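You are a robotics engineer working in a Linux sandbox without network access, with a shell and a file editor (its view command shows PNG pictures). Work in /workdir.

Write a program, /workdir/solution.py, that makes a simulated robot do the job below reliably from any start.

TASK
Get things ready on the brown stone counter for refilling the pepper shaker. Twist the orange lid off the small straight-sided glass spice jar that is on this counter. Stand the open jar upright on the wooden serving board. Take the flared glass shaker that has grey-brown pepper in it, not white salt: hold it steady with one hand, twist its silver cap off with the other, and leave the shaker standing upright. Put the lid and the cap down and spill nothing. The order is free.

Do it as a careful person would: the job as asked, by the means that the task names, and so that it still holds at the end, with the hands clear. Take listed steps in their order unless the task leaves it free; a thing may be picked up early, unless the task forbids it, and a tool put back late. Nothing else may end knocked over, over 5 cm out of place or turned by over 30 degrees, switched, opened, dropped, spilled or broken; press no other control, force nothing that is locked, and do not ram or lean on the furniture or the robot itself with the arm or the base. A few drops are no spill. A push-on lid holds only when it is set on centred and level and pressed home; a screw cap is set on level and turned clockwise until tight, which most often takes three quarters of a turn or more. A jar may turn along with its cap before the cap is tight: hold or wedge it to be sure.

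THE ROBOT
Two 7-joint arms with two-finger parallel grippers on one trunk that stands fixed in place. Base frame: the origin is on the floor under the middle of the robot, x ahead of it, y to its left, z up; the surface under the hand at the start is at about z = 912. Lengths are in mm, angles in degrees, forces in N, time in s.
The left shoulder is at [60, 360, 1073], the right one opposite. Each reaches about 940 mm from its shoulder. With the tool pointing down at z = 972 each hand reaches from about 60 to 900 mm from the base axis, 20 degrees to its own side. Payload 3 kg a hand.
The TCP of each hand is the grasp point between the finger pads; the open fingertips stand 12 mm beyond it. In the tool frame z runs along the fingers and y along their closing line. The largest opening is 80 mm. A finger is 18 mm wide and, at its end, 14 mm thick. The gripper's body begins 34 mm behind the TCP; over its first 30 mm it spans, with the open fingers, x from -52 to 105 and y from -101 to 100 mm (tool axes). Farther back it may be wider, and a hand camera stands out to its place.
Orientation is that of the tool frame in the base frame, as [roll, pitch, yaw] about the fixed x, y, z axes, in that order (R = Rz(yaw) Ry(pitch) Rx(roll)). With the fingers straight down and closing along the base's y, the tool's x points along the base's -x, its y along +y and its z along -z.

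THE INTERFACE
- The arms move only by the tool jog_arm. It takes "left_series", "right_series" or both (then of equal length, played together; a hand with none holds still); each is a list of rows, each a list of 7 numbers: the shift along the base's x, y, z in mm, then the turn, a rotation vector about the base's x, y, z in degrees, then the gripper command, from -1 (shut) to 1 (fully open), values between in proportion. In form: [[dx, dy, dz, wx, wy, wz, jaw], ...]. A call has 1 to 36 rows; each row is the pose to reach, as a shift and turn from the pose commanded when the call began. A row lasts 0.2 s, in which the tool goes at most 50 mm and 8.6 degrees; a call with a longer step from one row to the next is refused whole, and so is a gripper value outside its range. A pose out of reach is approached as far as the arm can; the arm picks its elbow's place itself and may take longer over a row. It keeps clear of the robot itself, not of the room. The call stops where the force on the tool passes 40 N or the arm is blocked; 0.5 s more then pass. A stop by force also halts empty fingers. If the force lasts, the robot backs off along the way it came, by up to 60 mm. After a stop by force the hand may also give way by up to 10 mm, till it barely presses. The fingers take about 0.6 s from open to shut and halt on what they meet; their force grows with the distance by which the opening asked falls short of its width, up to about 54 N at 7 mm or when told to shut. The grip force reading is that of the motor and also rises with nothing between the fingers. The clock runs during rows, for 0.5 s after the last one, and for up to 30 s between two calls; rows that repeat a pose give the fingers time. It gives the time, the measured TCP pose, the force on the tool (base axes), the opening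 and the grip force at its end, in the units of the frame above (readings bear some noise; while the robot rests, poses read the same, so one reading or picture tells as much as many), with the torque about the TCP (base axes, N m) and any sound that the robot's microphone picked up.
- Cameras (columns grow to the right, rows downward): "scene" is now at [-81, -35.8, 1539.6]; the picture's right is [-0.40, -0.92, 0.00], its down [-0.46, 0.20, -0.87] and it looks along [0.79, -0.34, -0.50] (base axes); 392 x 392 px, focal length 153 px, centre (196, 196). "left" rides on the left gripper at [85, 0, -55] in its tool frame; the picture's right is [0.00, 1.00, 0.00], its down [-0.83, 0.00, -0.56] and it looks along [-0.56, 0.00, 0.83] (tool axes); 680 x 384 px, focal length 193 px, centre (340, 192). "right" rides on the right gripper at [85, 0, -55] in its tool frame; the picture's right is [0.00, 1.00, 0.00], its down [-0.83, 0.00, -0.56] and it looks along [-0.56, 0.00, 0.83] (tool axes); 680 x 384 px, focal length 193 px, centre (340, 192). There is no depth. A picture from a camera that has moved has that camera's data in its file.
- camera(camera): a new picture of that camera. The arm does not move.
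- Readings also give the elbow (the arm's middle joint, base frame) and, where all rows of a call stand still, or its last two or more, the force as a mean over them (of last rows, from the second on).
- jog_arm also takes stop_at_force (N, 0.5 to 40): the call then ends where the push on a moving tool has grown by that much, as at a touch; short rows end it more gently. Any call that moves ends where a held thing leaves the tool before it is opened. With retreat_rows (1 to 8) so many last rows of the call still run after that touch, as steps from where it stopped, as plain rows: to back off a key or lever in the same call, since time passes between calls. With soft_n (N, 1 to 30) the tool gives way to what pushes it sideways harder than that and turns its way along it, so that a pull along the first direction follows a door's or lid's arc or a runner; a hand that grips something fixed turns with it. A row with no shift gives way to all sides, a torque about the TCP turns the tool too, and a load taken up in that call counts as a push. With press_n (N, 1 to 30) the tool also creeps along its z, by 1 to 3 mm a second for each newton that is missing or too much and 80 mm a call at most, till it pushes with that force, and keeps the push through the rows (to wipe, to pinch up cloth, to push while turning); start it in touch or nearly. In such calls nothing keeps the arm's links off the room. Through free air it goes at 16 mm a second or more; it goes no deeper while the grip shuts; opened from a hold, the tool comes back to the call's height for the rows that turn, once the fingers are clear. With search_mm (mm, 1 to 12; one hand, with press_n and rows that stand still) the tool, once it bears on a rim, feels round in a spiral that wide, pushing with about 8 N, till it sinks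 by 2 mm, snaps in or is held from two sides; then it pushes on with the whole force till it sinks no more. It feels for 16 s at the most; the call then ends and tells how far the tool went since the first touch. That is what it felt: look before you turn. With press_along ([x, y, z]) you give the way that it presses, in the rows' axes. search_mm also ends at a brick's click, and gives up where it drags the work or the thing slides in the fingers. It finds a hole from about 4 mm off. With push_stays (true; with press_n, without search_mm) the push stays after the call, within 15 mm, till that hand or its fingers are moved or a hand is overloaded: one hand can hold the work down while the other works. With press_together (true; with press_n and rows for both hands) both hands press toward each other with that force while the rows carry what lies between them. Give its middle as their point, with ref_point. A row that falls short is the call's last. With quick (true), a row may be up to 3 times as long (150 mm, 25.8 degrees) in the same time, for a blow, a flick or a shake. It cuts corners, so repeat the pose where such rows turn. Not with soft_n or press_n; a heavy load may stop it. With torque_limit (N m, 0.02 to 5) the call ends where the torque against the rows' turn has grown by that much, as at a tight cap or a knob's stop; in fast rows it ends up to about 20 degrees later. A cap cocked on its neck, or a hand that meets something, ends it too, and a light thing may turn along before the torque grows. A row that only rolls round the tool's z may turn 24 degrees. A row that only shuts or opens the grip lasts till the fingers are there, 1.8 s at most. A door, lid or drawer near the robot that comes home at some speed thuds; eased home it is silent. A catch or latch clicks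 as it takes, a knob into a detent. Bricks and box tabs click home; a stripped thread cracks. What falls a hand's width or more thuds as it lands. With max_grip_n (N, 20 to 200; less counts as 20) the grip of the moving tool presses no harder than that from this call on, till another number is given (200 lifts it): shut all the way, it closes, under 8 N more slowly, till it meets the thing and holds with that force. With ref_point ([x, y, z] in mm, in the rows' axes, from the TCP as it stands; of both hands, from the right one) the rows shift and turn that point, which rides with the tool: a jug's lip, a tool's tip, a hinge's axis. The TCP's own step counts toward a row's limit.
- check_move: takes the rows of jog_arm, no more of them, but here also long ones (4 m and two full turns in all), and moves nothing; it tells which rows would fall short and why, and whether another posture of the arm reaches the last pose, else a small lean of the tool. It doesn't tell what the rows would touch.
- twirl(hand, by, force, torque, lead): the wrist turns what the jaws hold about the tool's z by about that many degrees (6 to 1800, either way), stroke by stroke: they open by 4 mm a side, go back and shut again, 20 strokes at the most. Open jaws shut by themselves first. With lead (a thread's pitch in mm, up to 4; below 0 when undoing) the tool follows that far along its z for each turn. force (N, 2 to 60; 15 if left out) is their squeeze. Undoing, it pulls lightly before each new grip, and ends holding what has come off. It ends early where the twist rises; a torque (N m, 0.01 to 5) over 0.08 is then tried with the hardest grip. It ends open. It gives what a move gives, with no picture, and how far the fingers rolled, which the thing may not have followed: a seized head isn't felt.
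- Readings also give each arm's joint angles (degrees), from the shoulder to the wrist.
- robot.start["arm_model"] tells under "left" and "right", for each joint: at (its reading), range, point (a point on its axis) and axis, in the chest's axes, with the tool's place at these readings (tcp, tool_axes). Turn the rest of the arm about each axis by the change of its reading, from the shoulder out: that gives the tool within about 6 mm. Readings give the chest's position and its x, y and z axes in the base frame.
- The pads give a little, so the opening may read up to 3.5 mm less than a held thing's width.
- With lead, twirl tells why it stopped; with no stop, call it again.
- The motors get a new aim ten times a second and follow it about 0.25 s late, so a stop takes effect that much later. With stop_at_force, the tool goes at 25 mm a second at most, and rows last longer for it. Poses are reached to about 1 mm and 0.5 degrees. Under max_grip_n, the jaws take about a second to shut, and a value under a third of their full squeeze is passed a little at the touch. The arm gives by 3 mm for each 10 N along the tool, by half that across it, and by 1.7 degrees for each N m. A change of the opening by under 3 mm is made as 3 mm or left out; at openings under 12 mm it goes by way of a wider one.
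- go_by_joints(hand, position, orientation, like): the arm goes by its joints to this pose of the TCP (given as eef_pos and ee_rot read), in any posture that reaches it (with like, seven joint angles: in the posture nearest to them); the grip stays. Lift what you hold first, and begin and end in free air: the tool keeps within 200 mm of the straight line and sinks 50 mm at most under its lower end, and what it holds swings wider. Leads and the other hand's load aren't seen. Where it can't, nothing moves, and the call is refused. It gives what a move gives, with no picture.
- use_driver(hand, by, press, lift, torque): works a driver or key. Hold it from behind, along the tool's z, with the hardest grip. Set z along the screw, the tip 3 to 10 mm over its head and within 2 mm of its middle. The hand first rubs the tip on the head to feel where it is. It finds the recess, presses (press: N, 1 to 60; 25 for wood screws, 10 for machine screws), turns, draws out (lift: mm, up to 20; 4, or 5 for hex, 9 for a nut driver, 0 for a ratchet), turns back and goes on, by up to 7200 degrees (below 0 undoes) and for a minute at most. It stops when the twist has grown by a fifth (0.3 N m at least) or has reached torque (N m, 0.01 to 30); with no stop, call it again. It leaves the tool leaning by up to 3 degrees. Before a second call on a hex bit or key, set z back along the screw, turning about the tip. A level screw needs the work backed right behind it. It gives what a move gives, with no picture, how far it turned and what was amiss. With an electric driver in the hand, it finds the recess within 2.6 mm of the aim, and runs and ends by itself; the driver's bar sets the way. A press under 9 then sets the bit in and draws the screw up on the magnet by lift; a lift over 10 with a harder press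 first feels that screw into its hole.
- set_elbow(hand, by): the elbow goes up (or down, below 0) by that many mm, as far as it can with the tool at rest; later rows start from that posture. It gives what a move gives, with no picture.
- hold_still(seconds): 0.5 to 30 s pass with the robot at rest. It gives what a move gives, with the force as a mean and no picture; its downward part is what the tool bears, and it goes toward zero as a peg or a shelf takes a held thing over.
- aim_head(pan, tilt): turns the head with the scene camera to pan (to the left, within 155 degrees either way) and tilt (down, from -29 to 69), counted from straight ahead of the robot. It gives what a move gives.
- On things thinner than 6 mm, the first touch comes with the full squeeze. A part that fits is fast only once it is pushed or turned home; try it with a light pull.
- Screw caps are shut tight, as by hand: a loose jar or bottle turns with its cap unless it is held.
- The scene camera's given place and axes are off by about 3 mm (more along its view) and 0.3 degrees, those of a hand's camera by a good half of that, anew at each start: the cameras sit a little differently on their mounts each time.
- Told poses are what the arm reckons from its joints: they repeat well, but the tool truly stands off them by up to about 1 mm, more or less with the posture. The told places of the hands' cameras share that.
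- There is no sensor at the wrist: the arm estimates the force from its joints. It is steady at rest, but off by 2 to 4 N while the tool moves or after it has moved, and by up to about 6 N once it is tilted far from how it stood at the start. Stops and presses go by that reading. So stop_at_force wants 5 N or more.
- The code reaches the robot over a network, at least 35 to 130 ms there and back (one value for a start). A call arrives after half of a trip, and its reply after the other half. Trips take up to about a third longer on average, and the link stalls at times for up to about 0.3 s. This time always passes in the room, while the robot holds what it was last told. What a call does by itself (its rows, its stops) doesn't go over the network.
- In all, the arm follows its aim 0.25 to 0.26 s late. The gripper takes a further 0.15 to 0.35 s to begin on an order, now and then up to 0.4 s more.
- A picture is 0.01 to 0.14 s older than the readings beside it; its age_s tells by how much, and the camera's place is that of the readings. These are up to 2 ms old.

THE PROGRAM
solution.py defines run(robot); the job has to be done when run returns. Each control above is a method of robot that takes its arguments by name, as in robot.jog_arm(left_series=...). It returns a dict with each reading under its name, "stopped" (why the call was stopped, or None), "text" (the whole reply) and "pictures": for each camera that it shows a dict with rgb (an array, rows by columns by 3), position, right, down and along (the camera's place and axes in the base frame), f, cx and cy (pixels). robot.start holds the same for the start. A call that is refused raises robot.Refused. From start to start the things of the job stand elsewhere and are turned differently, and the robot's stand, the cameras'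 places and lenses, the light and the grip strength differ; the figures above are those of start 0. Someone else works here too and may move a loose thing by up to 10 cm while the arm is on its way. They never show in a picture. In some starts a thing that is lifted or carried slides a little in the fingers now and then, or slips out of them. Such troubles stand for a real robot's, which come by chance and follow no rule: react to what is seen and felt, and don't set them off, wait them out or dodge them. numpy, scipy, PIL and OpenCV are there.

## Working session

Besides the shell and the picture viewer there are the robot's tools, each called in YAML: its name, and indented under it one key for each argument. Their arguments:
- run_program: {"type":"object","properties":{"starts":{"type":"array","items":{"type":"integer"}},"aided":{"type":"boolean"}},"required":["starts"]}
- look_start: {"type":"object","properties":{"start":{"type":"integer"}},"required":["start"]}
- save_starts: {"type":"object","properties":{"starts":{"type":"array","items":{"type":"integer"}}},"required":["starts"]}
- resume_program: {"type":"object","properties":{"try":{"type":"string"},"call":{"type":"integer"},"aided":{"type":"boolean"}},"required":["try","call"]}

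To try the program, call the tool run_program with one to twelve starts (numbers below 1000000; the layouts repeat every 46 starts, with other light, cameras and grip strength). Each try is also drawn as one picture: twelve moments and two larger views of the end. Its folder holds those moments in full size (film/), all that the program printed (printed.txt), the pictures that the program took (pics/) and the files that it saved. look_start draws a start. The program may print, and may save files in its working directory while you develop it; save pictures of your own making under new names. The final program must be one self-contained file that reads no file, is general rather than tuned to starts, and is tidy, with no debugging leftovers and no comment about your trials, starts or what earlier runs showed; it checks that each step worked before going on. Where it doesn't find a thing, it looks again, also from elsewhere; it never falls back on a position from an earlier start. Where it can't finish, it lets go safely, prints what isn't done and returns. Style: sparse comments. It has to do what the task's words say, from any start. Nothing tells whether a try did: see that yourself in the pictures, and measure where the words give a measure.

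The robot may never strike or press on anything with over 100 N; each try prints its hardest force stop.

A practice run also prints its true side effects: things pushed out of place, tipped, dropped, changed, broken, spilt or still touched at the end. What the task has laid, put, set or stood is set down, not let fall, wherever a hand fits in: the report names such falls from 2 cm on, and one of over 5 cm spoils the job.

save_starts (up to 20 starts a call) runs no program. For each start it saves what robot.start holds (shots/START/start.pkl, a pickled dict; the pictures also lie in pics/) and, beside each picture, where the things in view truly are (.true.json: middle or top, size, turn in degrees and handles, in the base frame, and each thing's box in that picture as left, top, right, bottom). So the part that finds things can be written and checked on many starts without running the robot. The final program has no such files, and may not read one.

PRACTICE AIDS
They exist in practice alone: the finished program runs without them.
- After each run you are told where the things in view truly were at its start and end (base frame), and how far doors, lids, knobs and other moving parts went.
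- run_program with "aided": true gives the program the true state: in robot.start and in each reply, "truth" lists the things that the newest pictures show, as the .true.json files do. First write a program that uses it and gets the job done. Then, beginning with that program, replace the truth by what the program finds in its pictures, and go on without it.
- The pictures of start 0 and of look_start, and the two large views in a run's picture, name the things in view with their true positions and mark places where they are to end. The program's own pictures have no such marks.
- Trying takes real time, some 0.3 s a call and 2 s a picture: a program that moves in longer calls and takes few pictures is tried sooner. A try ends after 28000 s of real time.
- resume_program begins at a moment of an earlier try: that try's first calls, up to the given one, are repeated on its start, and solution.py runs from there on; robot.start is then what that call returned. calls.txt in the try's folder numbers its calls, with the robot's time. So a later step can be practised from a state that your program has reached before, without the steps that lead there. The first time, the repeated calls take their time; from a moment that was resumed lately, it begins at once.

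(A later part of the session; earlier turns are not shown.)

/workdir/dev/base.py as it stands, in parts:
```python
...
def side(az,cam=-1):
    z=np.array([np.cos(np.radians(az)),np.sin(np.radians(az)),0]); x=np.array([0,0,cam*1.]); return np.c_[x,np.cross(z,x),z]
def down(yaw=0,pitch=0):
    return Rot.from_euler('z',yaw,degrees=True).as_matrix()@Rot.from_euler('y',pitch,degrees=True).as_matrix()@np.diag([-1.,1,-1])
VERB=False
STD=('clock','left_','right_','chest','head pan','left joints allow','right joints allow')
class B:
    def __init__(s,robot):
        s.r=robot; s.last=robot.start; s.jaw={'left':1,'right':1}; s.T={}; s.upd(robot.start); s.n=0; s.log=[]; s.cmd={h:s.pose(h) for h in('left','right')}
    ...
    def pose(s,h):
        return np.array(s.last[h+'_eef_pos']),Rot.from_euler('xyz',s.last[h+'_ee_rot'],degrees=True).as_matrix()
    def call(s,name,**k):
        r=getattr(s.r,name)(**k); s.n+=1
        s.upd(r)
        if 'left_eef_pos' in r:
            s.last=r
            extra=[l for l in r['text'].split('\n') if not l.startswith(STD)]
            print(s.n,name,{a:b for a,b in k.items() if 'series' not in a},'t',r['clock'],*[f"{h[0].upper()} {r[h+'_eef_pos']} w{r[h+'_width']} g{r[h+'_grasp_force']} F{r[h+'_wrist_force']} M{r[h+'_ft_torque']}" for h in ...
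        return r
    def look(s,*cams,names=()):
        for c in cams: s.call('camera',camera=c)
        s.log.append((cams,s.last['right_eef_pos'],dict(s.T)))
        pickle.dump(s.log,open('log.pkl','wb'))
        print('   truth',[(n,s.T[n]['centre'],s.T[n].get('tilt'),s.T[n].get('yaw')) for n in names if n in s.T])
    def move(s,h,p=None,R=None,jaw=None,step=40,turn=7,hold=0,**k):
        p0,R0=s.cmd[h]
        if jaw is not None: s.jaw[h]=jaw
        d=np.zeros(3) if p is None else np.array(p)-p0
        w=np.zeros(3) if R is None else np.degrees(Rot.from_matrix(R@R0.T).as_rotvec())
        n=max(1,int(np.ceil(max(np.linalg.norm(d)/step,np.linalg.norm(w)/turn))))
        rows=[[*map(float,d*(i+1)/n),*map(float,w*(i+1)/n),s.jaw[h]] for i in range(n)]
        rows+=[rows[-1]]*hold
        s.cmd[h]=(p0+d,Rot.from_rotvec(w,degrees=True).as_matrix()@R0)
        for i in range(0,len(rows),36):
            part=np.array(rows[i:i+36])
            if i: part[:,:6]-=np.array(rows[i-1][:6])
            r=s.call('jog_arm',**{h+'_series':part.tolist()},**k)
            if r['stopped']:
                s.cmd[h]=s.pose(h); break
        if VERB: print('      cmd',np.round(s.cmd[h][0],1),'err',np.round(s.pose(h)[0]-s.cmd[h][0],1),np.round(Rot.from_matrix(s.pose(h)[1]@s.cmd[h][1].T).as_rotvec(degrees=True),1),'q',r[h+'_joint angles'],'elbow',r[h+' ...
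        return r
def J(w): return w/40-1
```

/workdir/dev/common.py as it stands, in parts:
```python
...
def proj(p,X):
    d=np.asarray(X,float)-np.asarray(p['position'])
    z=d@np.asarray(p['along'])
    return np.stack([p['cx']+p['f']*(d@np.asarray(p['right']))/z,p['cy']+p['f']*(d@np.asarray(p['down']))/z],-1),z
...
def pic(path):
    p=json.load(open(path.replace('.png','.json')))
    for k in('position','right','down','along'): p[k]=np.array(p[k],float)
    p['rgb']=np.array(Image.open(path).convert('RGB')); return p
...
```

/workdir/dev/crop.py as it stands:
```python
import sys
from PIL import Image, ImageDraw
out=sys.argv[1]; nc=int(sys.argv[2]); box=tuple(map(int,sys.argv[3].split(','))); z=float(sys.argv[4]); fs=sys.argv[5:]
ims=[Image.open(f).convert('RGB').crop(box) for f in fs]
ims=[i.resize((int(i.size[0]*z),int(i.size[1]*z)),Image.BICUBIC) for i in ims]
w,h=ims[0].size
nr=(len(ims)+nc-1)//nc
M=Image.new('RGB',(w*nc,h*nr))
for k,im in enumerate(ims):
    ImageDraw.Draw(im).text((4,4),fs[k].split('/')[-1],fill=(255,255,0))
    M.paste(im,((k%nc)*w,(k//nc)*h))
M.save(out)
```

View /workdir/dev/m1.png

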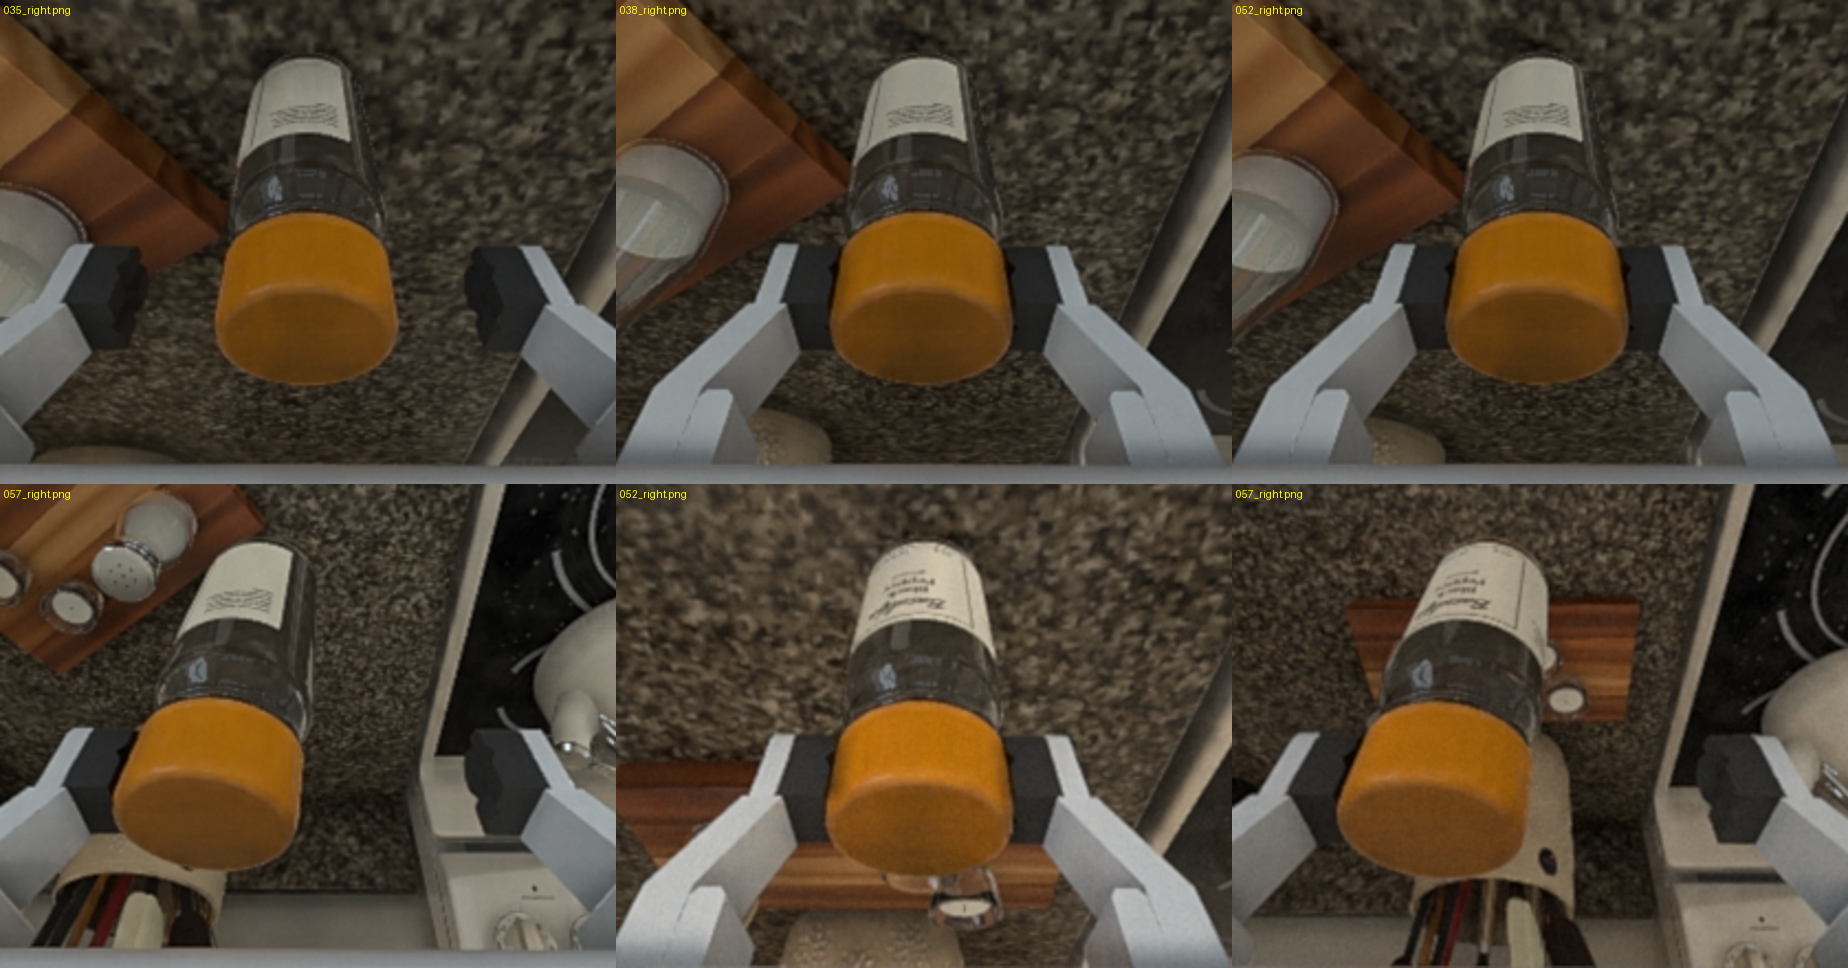

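```bash
cd /workdir; python3 - <<'E'
s=open('dev/base.py').read()
s=s.replace("VERB=False","VERB=False\nLOG=open('log.txt','w')\ndef log(*a,**k): print(*a,file=LOG,flush=True)\n")
s=s.replace("print(s.n,name","log(s.n,name").replace("print('   truth'","log('   truth'").replace("VERB: print","VERB: log")
open('dev/base.py','w').write(s)
E
cat dev/base.py - > solution.py <<'E'
def run(robot):
    b=B(robot)
    r=b.call('go_by_joints',hand='left',position=[430,170,1200],orientation=[0,90,-90],like=[10,-20,10,140,90,70,-150])
    b.cmd['left']=b.pose('left')
    N=('spice jar',)
    p=np.array(b.T['spice jar']['centre'])
    b.move('right',[p[0],p[1],1150],down()); b.look('right',names=N)
    for F,z in((20,985),(20,1007),(30,1007),(40,1007),(200,985),(200,1012),(200,1007)):
        out=[]
        for yaw in(0,10,20,30):
            p=np.array(b.T['spice jar']['centre'])
            b.move('right',[p[0],p[1],b.cmd['right'][0][2]],down(yaw))
            b.move('right',[p[0],p[1],z],down(yaw),step=20)
            r=b.move('right',jaw=-1,hold=2,max_grip_n=F)
            b.move('right',[p[0],p[1],z+15],down(yaw),step=5)
            r=b.move('right',[p[0],p[1],z-5],down(yaw),step=2.5,stop_at_force=6)
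            b.move('right',jaw=J(60),hold=1)
            b.look('right',names=N)
            d=np.array(b.T['spice jar']['centre'])-p
            out.append((r['right_width'],r['right_grasp_force'],round(float(np.linalg.norm(d[:2])))))
        print(F,z,out)
E
```

```text
(no output)
```

run_program:
  starts: [4,6]
  aided: true

```text
start 4: the program ran to its end; ended at 270 s after 199 calls; force stops 0; side effects: spice jar/cap is still touched; picture: runs/008_start4/film.png
truly, at the start (base frame, mm): spice jar middle [509.0, -175.0, 962.0], turned -77.0 degrees; wooden serving board middle [730.0, -220.0, 922.0], turned -88.0 degrees; pepper shaker middle [445.0, -299.0, 961.0], turned 165.0 degrees; lid middle [509.0, -175.0, 1006.0], turned -77.0 degrees; pepper shaker cap middle [445.0, -299.0, 1007.0], turned 165.0 degrees; stone counter spray trigger middle [581.0, -578.0, 1123.0], turned to -0.0 degrees (shut 0.0, open 24.0); stone counter spray bottle middle [540.0, -583.0, 1034.0], turned -172.0 degrees; kettle whistle cap middle [800.0, 77.0, 1045.0], turned to -0.0 degrees (shut 0.0, open 70.0); tealight middle [698.0, -176.0, 943.0], turned -20.0 degrees; glass tealight holder middle [698.0, -176.0, 945.0], turned -90.0 degrees; blue sponge middle [379.0, -697.0, 991.0]; tealight middle [756.0, -145.0, 944.0], turned -90.0 degrees; glass tealight holder middle [756.0, -145.0, 945.0], turned -90.0 degrees; salt shaker cap middle [708.0, -302.0, 1027.0], turned -90.0 degrees; kettle lid middle [800.0, 200.0, 1062.0], turned -90.0 degrees; blue sponge middle [359.0, -708.0, 961.0]
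truly, at the end (base frame, mm): spice jar middle [508.0, -100.0, 963.0], turned -74.0 degrees; wooden serving board middle [730.0, -220.0, 922.0], turned -88.0 degrees; pepper shaker middle [445.0, -299.0, 961.0], turned 165.0 degrees; lid middle [507.0, -98.0, 1007.0], turned -74.0 degrees; pepper shaker cap middle [445.0, -299.0, 1007.0], turned 165.0 degrees; tealight middle [698.0, -176.0, 943.0], turned -20.0 degrees; glass tealight holder middle [698.0, -176.0, 945.0], turned -90.0 degrees; tealight middle [756.0, -145.0, 944.0], turned -90.0 degrees; glass tealight holder middle [756.0, -145.0, 945.0], turned -90.0 degrees; salt shaker cap middle [708.0, -302.0, 1027.0], turned -90.0 degrees; salt shaker middle [708.0, -302.0, 981.0], turned -90.0 degrees; top counter drawer middle [692.0, -238.0, 747.0], slid to 0.0 (shut 0.0, open 420.0); kettle whistle cap middle [800.0, 77.0, 1045.0], turned to -0.0 degrees (shut 0.0, open 70.0); cream silicone spatula middle [851.0, -195.0, 1075.0], turned -147.0 degrees; dark brown spatula middle [870.0, -174.0, 1074.0], turned -99.0 degrees; black serving spoon middle [844.0, -246.0, 1098.0], turned -169.0 degrees
truly, parts that move: stone counter spray trigger turns from 0 (shut) to 24 (open) degrees: -0 at the start, -0 to -0 on the way, -0 at the end; kettle whistle cap turns from 0 (shut) to 70 (open) degrees: -0 at the start, -0 to -0 on the way, -0 at the end; top counter drawer slides from 0 (shut) to 420 (open) mm: 0 at the start, 0 to 0 on the way, 0 at the end
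20 985 [(41.8, 18.6, 0), (42.7, 17.9, 1), (42.4, 18.6, 0), (41.8, 17.3, 0)]
20 1007 [(38.3, 17.6, 11), (38.8, 18.1, 1), (38.4, 17.2, 9), (38.4, 17.2, 8)]
30 1007 [(38.4, 26.0, 7), (38.2, 27.2, 9), (38.6, 27.3, 0), (37.9, 26.9, 11)]
40 1007 [(37.8, 39.3, 10), (37.8, 40.2, 9), (37.8, 38.6, 9), (37.8, 40.1, 9)]
200 985 [(41.4, 45.1, 3), (42.2, 45.2, 1), (42.4, 44.8, 1), (41.3, 44.6, 0)]
200 1012 [(37.9, 45.2, 0), (38.3, 45.3, 1), (38.0, 45.4, 0), (38.2, 45.2, 1)]
200 1007 [(37.8, 45.1, 9), (37.8, 45.2, 8), (37.8, 44.8, 9), (37.8, 44.8, 9)]

start 6: the program ran to its end; ended at 250 s after 199 calls; force stops 0; side effects: spice jar/cap is still touched; picture: runs/008_start6/film.png
truly, at the start (base frame, mm): spice jar middle [441.0, -150.0, 962.0], turned -164.0 degrees; wooden serving board middle [678.0, -220.0, 922.0], turned -88.0 degrees; pepper shaker middle [455.0, -266.0, 961.0], turned 154.0 degrees; lid middle [441.0, -150.0, 1006.0], turned -164.0 degrees; kettle whistle cap middle [750.0, 77.0, 1045.0], turned to -0.0 degrees (shut 0.0, open 70.0); steel whisk middle [836.0, -167.0, 1069.0], turned -155.0 degrees; cream silicone spatula middle [799.0, -195.0, 1075.0], turned -147.0 degrees; black serving spoon middle [792.0, -246.0, 1098.0], turned -169.0 degrees; pepper shaker cap middle [455.0, -266.0, 1007.0], turned 154.0 degrees; tealight middle [646.0, -176.0, 943.0], turned -20.0 degrees; glass tealight holder middle [646.0, -176.0, 945.0], turned -90.0 degrees; dark brown spatula middle [818.0, -174.0, 1074.0], turned -99.0 degrees; salt shaker cap middle [656.0, -302.0, 1027.0], turned -90.0 degrees; tealight middle [704.0, -145.0, 944.0], turned -90.0 degrees; glass tealight holder middle [704.0, -145.0, 945.0], turned -90.0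 degrees; kettle lid middle [750.0, 200.0, 1062.0], turned -90.0 degrees
truly, at the end (base frame, mm): spice jar middle [417.0, -124.0, 963.0], turned -170.0 degrees; wooden serving board middle [678.0, -220.0, 922.0], turned -88.0 degrees; pepper shaker middle [455.0, -266.0, 961.0], turned 154.0 degrees; lid middle [416.0, -122.0, 1007.0], turned -170.0 degrees; pepper shaker cap middle [455.0, -266.0, 1007.0], turned 154.0 degrees; tealight middle [646.0, -176.0, 943.0], turned -20.0 degrees; glass tealight holder middle [646.0, -176.0, 945.0], turned -90.0 degrees; tealight middle [704.0, -145.0, 944.0], turned -90.0 degrees; glass tealight holder middle [704.0, -145.0, 945.0], turned -90.0 degrees; salt shaker cap middle [656.0, -302.0, 1027.0], turned -90.0 degrees; salt shaker middle [656.0, -302.0, 981.0], turned -90.0 degrees; kettle lid middle [750.0, 200.0, 1062.0], turned -90.0 degrees; top counter drawer middle [642.0, -238.0, 747.0], slid to 0.0 (shut 0.0, open 420.0); kettle whistle cap middle [750.0, 77.0, 1045.0], turned to -0.0 degrees (shut 0.0, open 70.0); stovetop kettle middle [750.0, 182.0, 1050.0], turned -90.0 degrees; cream silicone spatula middle [799.0, -195.0, 1075.0], turned -147.0 degrees
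truly, parts that move: kettle whistle cap turns from 0 (shut) to 70 (open) degrees: -0 at the start, -0 to -0 on the way, -0 at the end; top counter drawer slides from 0 (shut) to 420 (open) mm: 0 at the start, 0 to 0 on the way, 0 at the end
20 985 [(41.4, 19.4, 1), (42.6, 18.6, 0), (42.7, 19.0, 1), (41.4, 19.8, 1)]
20 1007 [(38.6, 18.6, 9), (38.6, 18.9, 8), (38.9, 19.1, 3), (38.6, 19.2, 0)]
30 1007 [(38.6, 27.5, 1), (38.1, 27.9, 0), (38.7, 28.4, 0), (38.2, 28.1, 9)]
40 1007 [(38.2, 38.2, 8), (38.2, 36.3, 11), (38.1, 36.3, 9), (37.8, 38.4, 11)]
200 985 [(42.6, 47.7, 4), (41.9, 47.5, 0), (41.9, 48.3, 1), (42.6, 47.9, 0)]
200 1012 [(37.8, 48.3, 1), (38.2, 48.1, 1), (38.1, 47.5, 0), (38.1, 47.7, 0)]
200 1007 [(37.8, 48.2, 0), (38.6, 47.7, 1), (38.2, 47.5, 9), (38.1, 47.5, 9)]
```

```bash
cd /workdir; cat dev/base.py - > solution.py <<'E'
def run(robot):
    b=B(robot)
    r=b.call('go_by_joints',hand='left',position=[430,170,1200],orientation=[0,90,-90],like=[10,-20,10,140,90,70,-150])
    b.cmd['left']=b.pose('left')
    jar=b.T['spice jar']['centre'][0]>500
    n='spice jar' if jar else 'pepper shaker'
    N=(n,)
    p=np.array(b.T[n]['centre'])
    b.move('right',[p[0],p[1],1150],down()); b.look('right',names=N)
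    for z in((1016,1014,1012,1011,1010,1009,984,987,990,993,996,999,1003) if jar else (1014,1012,1010,1008,1006,1004,1002,994,991,988)):
        out=[]
        for yaw in(0,10,20):
            p=np.array(b.T[n]['centre'])
            b.move('right',[p[0],p[1],b.cmd['right'][0][2]],down(yaw))
            b.move('right',[p[0],p[1],z],down(yaw),step=20)
            r=b.move('right',jaw=-1,hold=2)
            b.move('right',[p[0],p[1],z+8],down(yaw),step=5)
            r=b.move('right',[p[0],p[1],z-5],down(yaw),step=2.5,stop_at_force=6)
            b.move('right',jaw=J(64),hold=1)
            b.look('right',names=N)
            d=np.array(b.T[n]['centre'])-p
            out.append((r['right_width'],round(float(np.linalg.norm(d[:2])))))
        print(z,out)
E
python3 dev/crop.py dev/m1.png 2 215,230,295,310 8 runs/004_start0/pics/002_right.png runs/007_start3/pics/035_right.png
```

```text
(no output)
```

run_program:
  starts: [4,6]
  aided: true

```text
start 4: the program ran to its end; ended at 333 s after 276 calls; force stops 0; side effects: none; picture: runs/009_start4/film.png
truly, at the start (base frame, mm): spice jar middle [509.0, -175.0, 962.0], turned -77.0 degrees; wooden serving board middle [730.0, -220.0, 922.0], turned -88.0 degrees; pepper shaker middle [445.0, -299.0, 961.0], turned 165.0 degrees; lid middle [509.0, -175.0, 1006.0], turned -77.0 degrees; pepper shaker cap middle [445.0, -299.0, 1007.0], turned 165.0 degrees; stone counter spray trigger middle [581.0, -578.0, 1123.0], turned to -0.0 degrees (shut 0.0, open 24.0); stone counter spray bottle middle [540.0, -583.0, 1034.0], turned -172.0 degrees; kettle whistle cap middle [800.0, 77.0, 1045.0], turned to -0.0 degrees (shut 0.0, open 70.0); tealight middle [698.0, -176.0, 943.0],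 turned -20.0 degrees; glass tealight holder middle [698.0, -176.0, 945.0], turned -90.0 degrees; blue sponge middle [379.0, -697.0, 991.0]; tealight middle [756.0, -145.0, 944.0], turned -90.0 degrees; glass tealight holder middle [756.0, -145.0, 945.0], turned -90.0 degrees; salt shaker cap middle [708.0, -302.0, 1027.0], turned -90.0 degrees; kettle lid middle [800.0, 200.0, 1062.0], turned -90.0 degrees; blue sponge middle [359.0, -708.0, 961.0]
truly, at the end (base frame, mm): spice jar middle [510.0, -175.0, 962.0], turned -76.0 degrees; wooden serving board middle [730.0, -220.0, 922.0], turned -88.0 degrees; pepper shaker middle [445.0, -299.0, 961.0], turned 165.0 degrees; lid middle [510.0, -175.0, 1006.0], turned -76.0 degrees; pepper shaker cap middle [445.0, -299.0, 1007.0], turned 165.0 degrees; tealight middle [698.0, -176.0, 943.0], turned -20.0 degrees; glass tealight holder middle [698.0, -176.0, 945.0], turned -90.0 degrees; salt shaker cap middle [708.0, -302.0, 1027.0], turned -90.0 degrees; salt shaker middle [708.0, -302.0, 981.0], turned -90.0 degrees; tealight middle [756.0, -145.0, 944.0], turned -90.0 degrees; glass tealight holder middle [756.0, -145.0, 945.0], turned -90.0 degrees; top counter drawer middle [692.0, -238.0, 747.0], slid to 0.0 (shut 0.0, open 420.0); cream silicone spatula middle [851.0, -195.0, 1075.0], turned -147.0 degrees; black serving spoon middle [844.0, -246.0, 1098.0], turned -169.0 degrees; dark brown spatula middle [870.0, -174.0, 1074.0], turned -99.0 degrees; kettle whistle cap middle [800.0, 77.0, 1045.0], turned to -0.0 degrees (shut 0.0, open 70.0)
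truly, parts that move: stone counter spray trigger turns from 0 (shut) to 24 (open) degrees: -0 at the start, -0 to -0 on the way, -0 at the end; kettle whistle cap turns from 0 (shut) to 70 (open) degrees: -0 at the start, -0 to -0 on the way, -0 at the end; top counter drawer slides from 0 (shut) to 420 (open) mm: 0 at the start, 0 to 0 on the way, 0 at the end
1016 [(37.7, 0), (38.2, 0), (37.9, 1)]
1014 [(37.9, 0), (38.3, 0), (38.2, 1)]
1012 [(37.8, 0), (38.3, 0), (38.2, 0)]
1011 [(37.8, 0), (38.3, 1), (38.2, 0)]
1010 [(37.8, 0), (38.3, 0), (38.2, 1)]
1009 [(38.0, 1), (38.5, 1), (38.2, 0)]
984 [(41.5, 0), (42.5, 0), (42.2, 0)]
987 [(41.4, 0), (42.5, 0), (42.2, 1)]
990 [(41.3, 0), (42.2, 0), (42.1, 0)]
993 [(41.2, 0), (42.2, 0), (42.0, 0)]
996 [(40.0, 1), (41.0, 1), (40.7, 1)]
999 [(38.2, 0), (38.8, 1), (38.8, 1)]
1003 [(37.8, 0), (38.4, 1), (38.3, 0)]

start 6: the program ran to its end; ended at 234 s after 213 calls; force stops 0; side effects: none; picture: runs/009_start6/film.png
truly, at the start (base frame, mm): spice jar middle [441.0, -150.0, 962.0], turned -164.0 degrees; wooden serving board middle [678.0, -220.0, 922.0], turned -88.0 degrees; pepper shaker middle [455.0, -266.0, 961.0], turned 154.0 degrees; lid middle [441.0, -150.0, 1006.0], turned -164.0 degrees; kettle whistle cap middle [750.0, 77.0, 1045.0], turned to -0.0 degrees (shut 0.0, open 70.0); steel whisk middle [836.0, -167.0, 1069.0], turned -155.0 degrees; cream silicone spatula middle [799.0, -195.0, 1075.0], turned -147.0 degrees; black serving spoon middle [792.0, -246.0, 1098.0], turned -169.0 degrees; pepper shaker cap middle [455.0, -266.0, 1007.0], turned 154.0 degrees; tealight middle [646.0, -176.0, 943.0], turned -20.0 degrees; glass tealight holder middle [646.0, -176.0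, 945.0], turned -90.0 degrees; dark brown spatula middle [818.0, -174.0, 1074.0], turned -99.0 degrees; salt shaker cap middle [656.0, -302.0, 1027.0], turned -90.0 degrees; tealight middle [704.0, -145.0, 944.0], turned -90.0 degrees; glass tealight holder middle [704.0, -145.0, 945.0], turned -90.0 degrees; kettle lid middle [750.0, 200.0, 1062.0], turned -90.0 degrees
truly, at the end (base frame, mm): spice jar middle [441.0, -150.0, 962.0], turned -164.0 degrees; wooden serving board middle [678.0, -220.0, 922.0], turned -88.0 degrees; pepper shaker middle [446.0, -228.0, 961.0], turned 164.0 degrees; pepper shaker cap middle [446.0, -228.0, 1007.0], turned 164.0 degrees; lid middle [441.0, -150.0, 1006.0], turned -164.0 degrees; tealight middle [646.0, -176.0, 943.0], turned -20.0 degrees; glass tealight holder middle [646.0, -176.0, 945.0], turned -90.0 degrees; salt shaker middle [656.0, -302.0, 981.0], turned -90.0 degrees; salt shaker cap middle [656.0, -302.0, 1027.0], turned -90.0 degrees; tealight middle [704.0, -145.0, 944.0], turned -90.0 degrees; glass tealight holder middle [704.0, -145.0, 945.0], turned -90.0 degrees; top counter drawer middle [642.0, -238.0, 747.0], slid to 0.0 (shut 0.0, open 420.0); kettle lid middle [750.0, 200.0, 1062.0], turned -90.0 degrees; stone counter spray bottle middle [490.0, -583.0, 1034.0], turned -172.0 degrees; cream silicone spatula middle [799.0, -195.0, 1075.0], turned -147.0 degrees; kettle whistle cap middle [750.0, 77.0, 1045.0], turned to -0.0 degrees (shut 0.0, open 70.0)
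truly, parts that move: kettle whistle cap turns from 0 (shut) to 70 (open) degrees: -0 at the start, -0 to -0 on the way, -0 at the end; top counter drawer slides from 0 (shut) to 420 (open) mm: 0 at the start, 0 to 0 on the way, 0 at the end
1014 [(40.2, 0), (40.6, 0), (40.3, 0)]
1012 [(40.2, 0), (40.6, 0), (40.3, 1)]
1010 [(40.2, 0), (40.8, 1), (40.3, 0)]
1008 [(40.3, 1), (41.0, 0), (40.6, 0)]
1006 [(40.2, 10), (40.0, 9), (40.0, 9)]
1004 [(40.2, 11), (40.2, 0), (41.0, 0)]
1002 [(40.8, 1), (40.2, 0), (41.0, 0)]
994 [(35.7, 9), (35.4, 1), (35.7, 9)]
991 [(37.1, 0), (36.5, 1), (37.1, 0)]
988 [(39.0, 0), (38.2, 0), (38.7, 0)]
```

View /workdir/dev/m1.png

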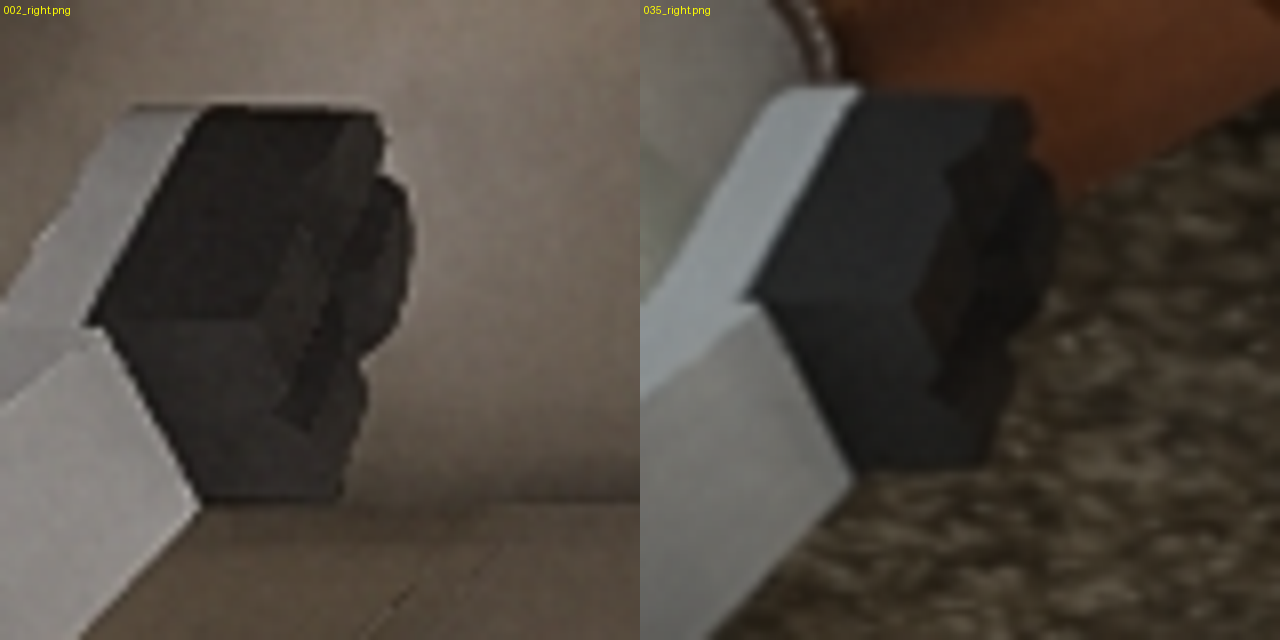

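```bash
cd /workdir/dev
cat > v1.py <<'E'
from common import *
import glob,sys,time
from scipy import ndimage as ni
def views(d,n=10):
    fs=sorted(glob.glob(d+'/pics/*_right.png'))[1:n+1]
    return [pic(f) for f in fs]
RES=2.0
XS=np.arange(150,1100,RES); YS=np.arange(-950,150,RES)
GX,GY=np.meshgrid(XS,YS,indexing='ij')
def selfmask():
    m=np.ones((384,680),np.uint8); m[334:]=0
    P=np.array([(222,234),(276,234),(276,300),(228,340),(120,340)])
    cv2.fillPoly(m,[P],0); cv2.fillPoly(m,[P*[-1,1]+[680,0]],0); m[:2]=0; m[:,:2]=0; m[:,-2:]=0
    return m
SM=selfmask()
def flat(p,z):
    uv,d=proj(p,np.stack([GX,GY,np.full_like(GX,z)],-1)); uv[d<=1]=-10
    u=(uv[...,0]-.5).astype('f4');v=(uv[...,1]-.5).astype('f4')
    return cv2.remap(p['rgb'].astype('f4'),u,v,cv2.INTER_CUBIC),cv2.remap(SM,u,v,cv2.INTER_NEAREST)>0
def G(a,s): return cv2.GaussianBlur(a,(0,0),s)
def tex(o):
    g=np.log(np.maximum(o.mean(2),0)+10); return G(g,0.9)-G(g,2.5)
if __name__=='__main__':
  V=views(sys.argv[1]); t=time.time()
  O=[flat(p,912) for p in V]; Tx=[tex(o) for o,m in O]
  S=2.5
  E=[G(a*a,S) for a in Tx]
  best=np.zeros((len(V),)+GX.shape,'f4')
  for i in range(len(V)):
    for j in range(i):
        c=G(Tx[i]*Tx[j],S)*2/(E[i]+E[j]+2e-4)*(O[i][1]&O[j][1])
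        best[i]=np.maximum(best[i],c);best[j]=np.maximum(best[j],c)
  print(time.time()-t)
  rows=[]
  for i in(1,3,7,9):
    o=np.clip(O[i][0]*1.3,0,255).astype('u1'); b=cv2.applyColorMap((np.clip(best[i],0,1)*255).astype('u1'),cv2.COLORMAP_JET)[...,::-1]
    rows.append(np.vstack([o[::-1,::-1],b[::-1,::-1]]))
  Image.fromarray(np.hstack(rows)).save('m1.png')
E
python3 v1.py ../runs/007_start3
```

```text
0.7502915859222412
```

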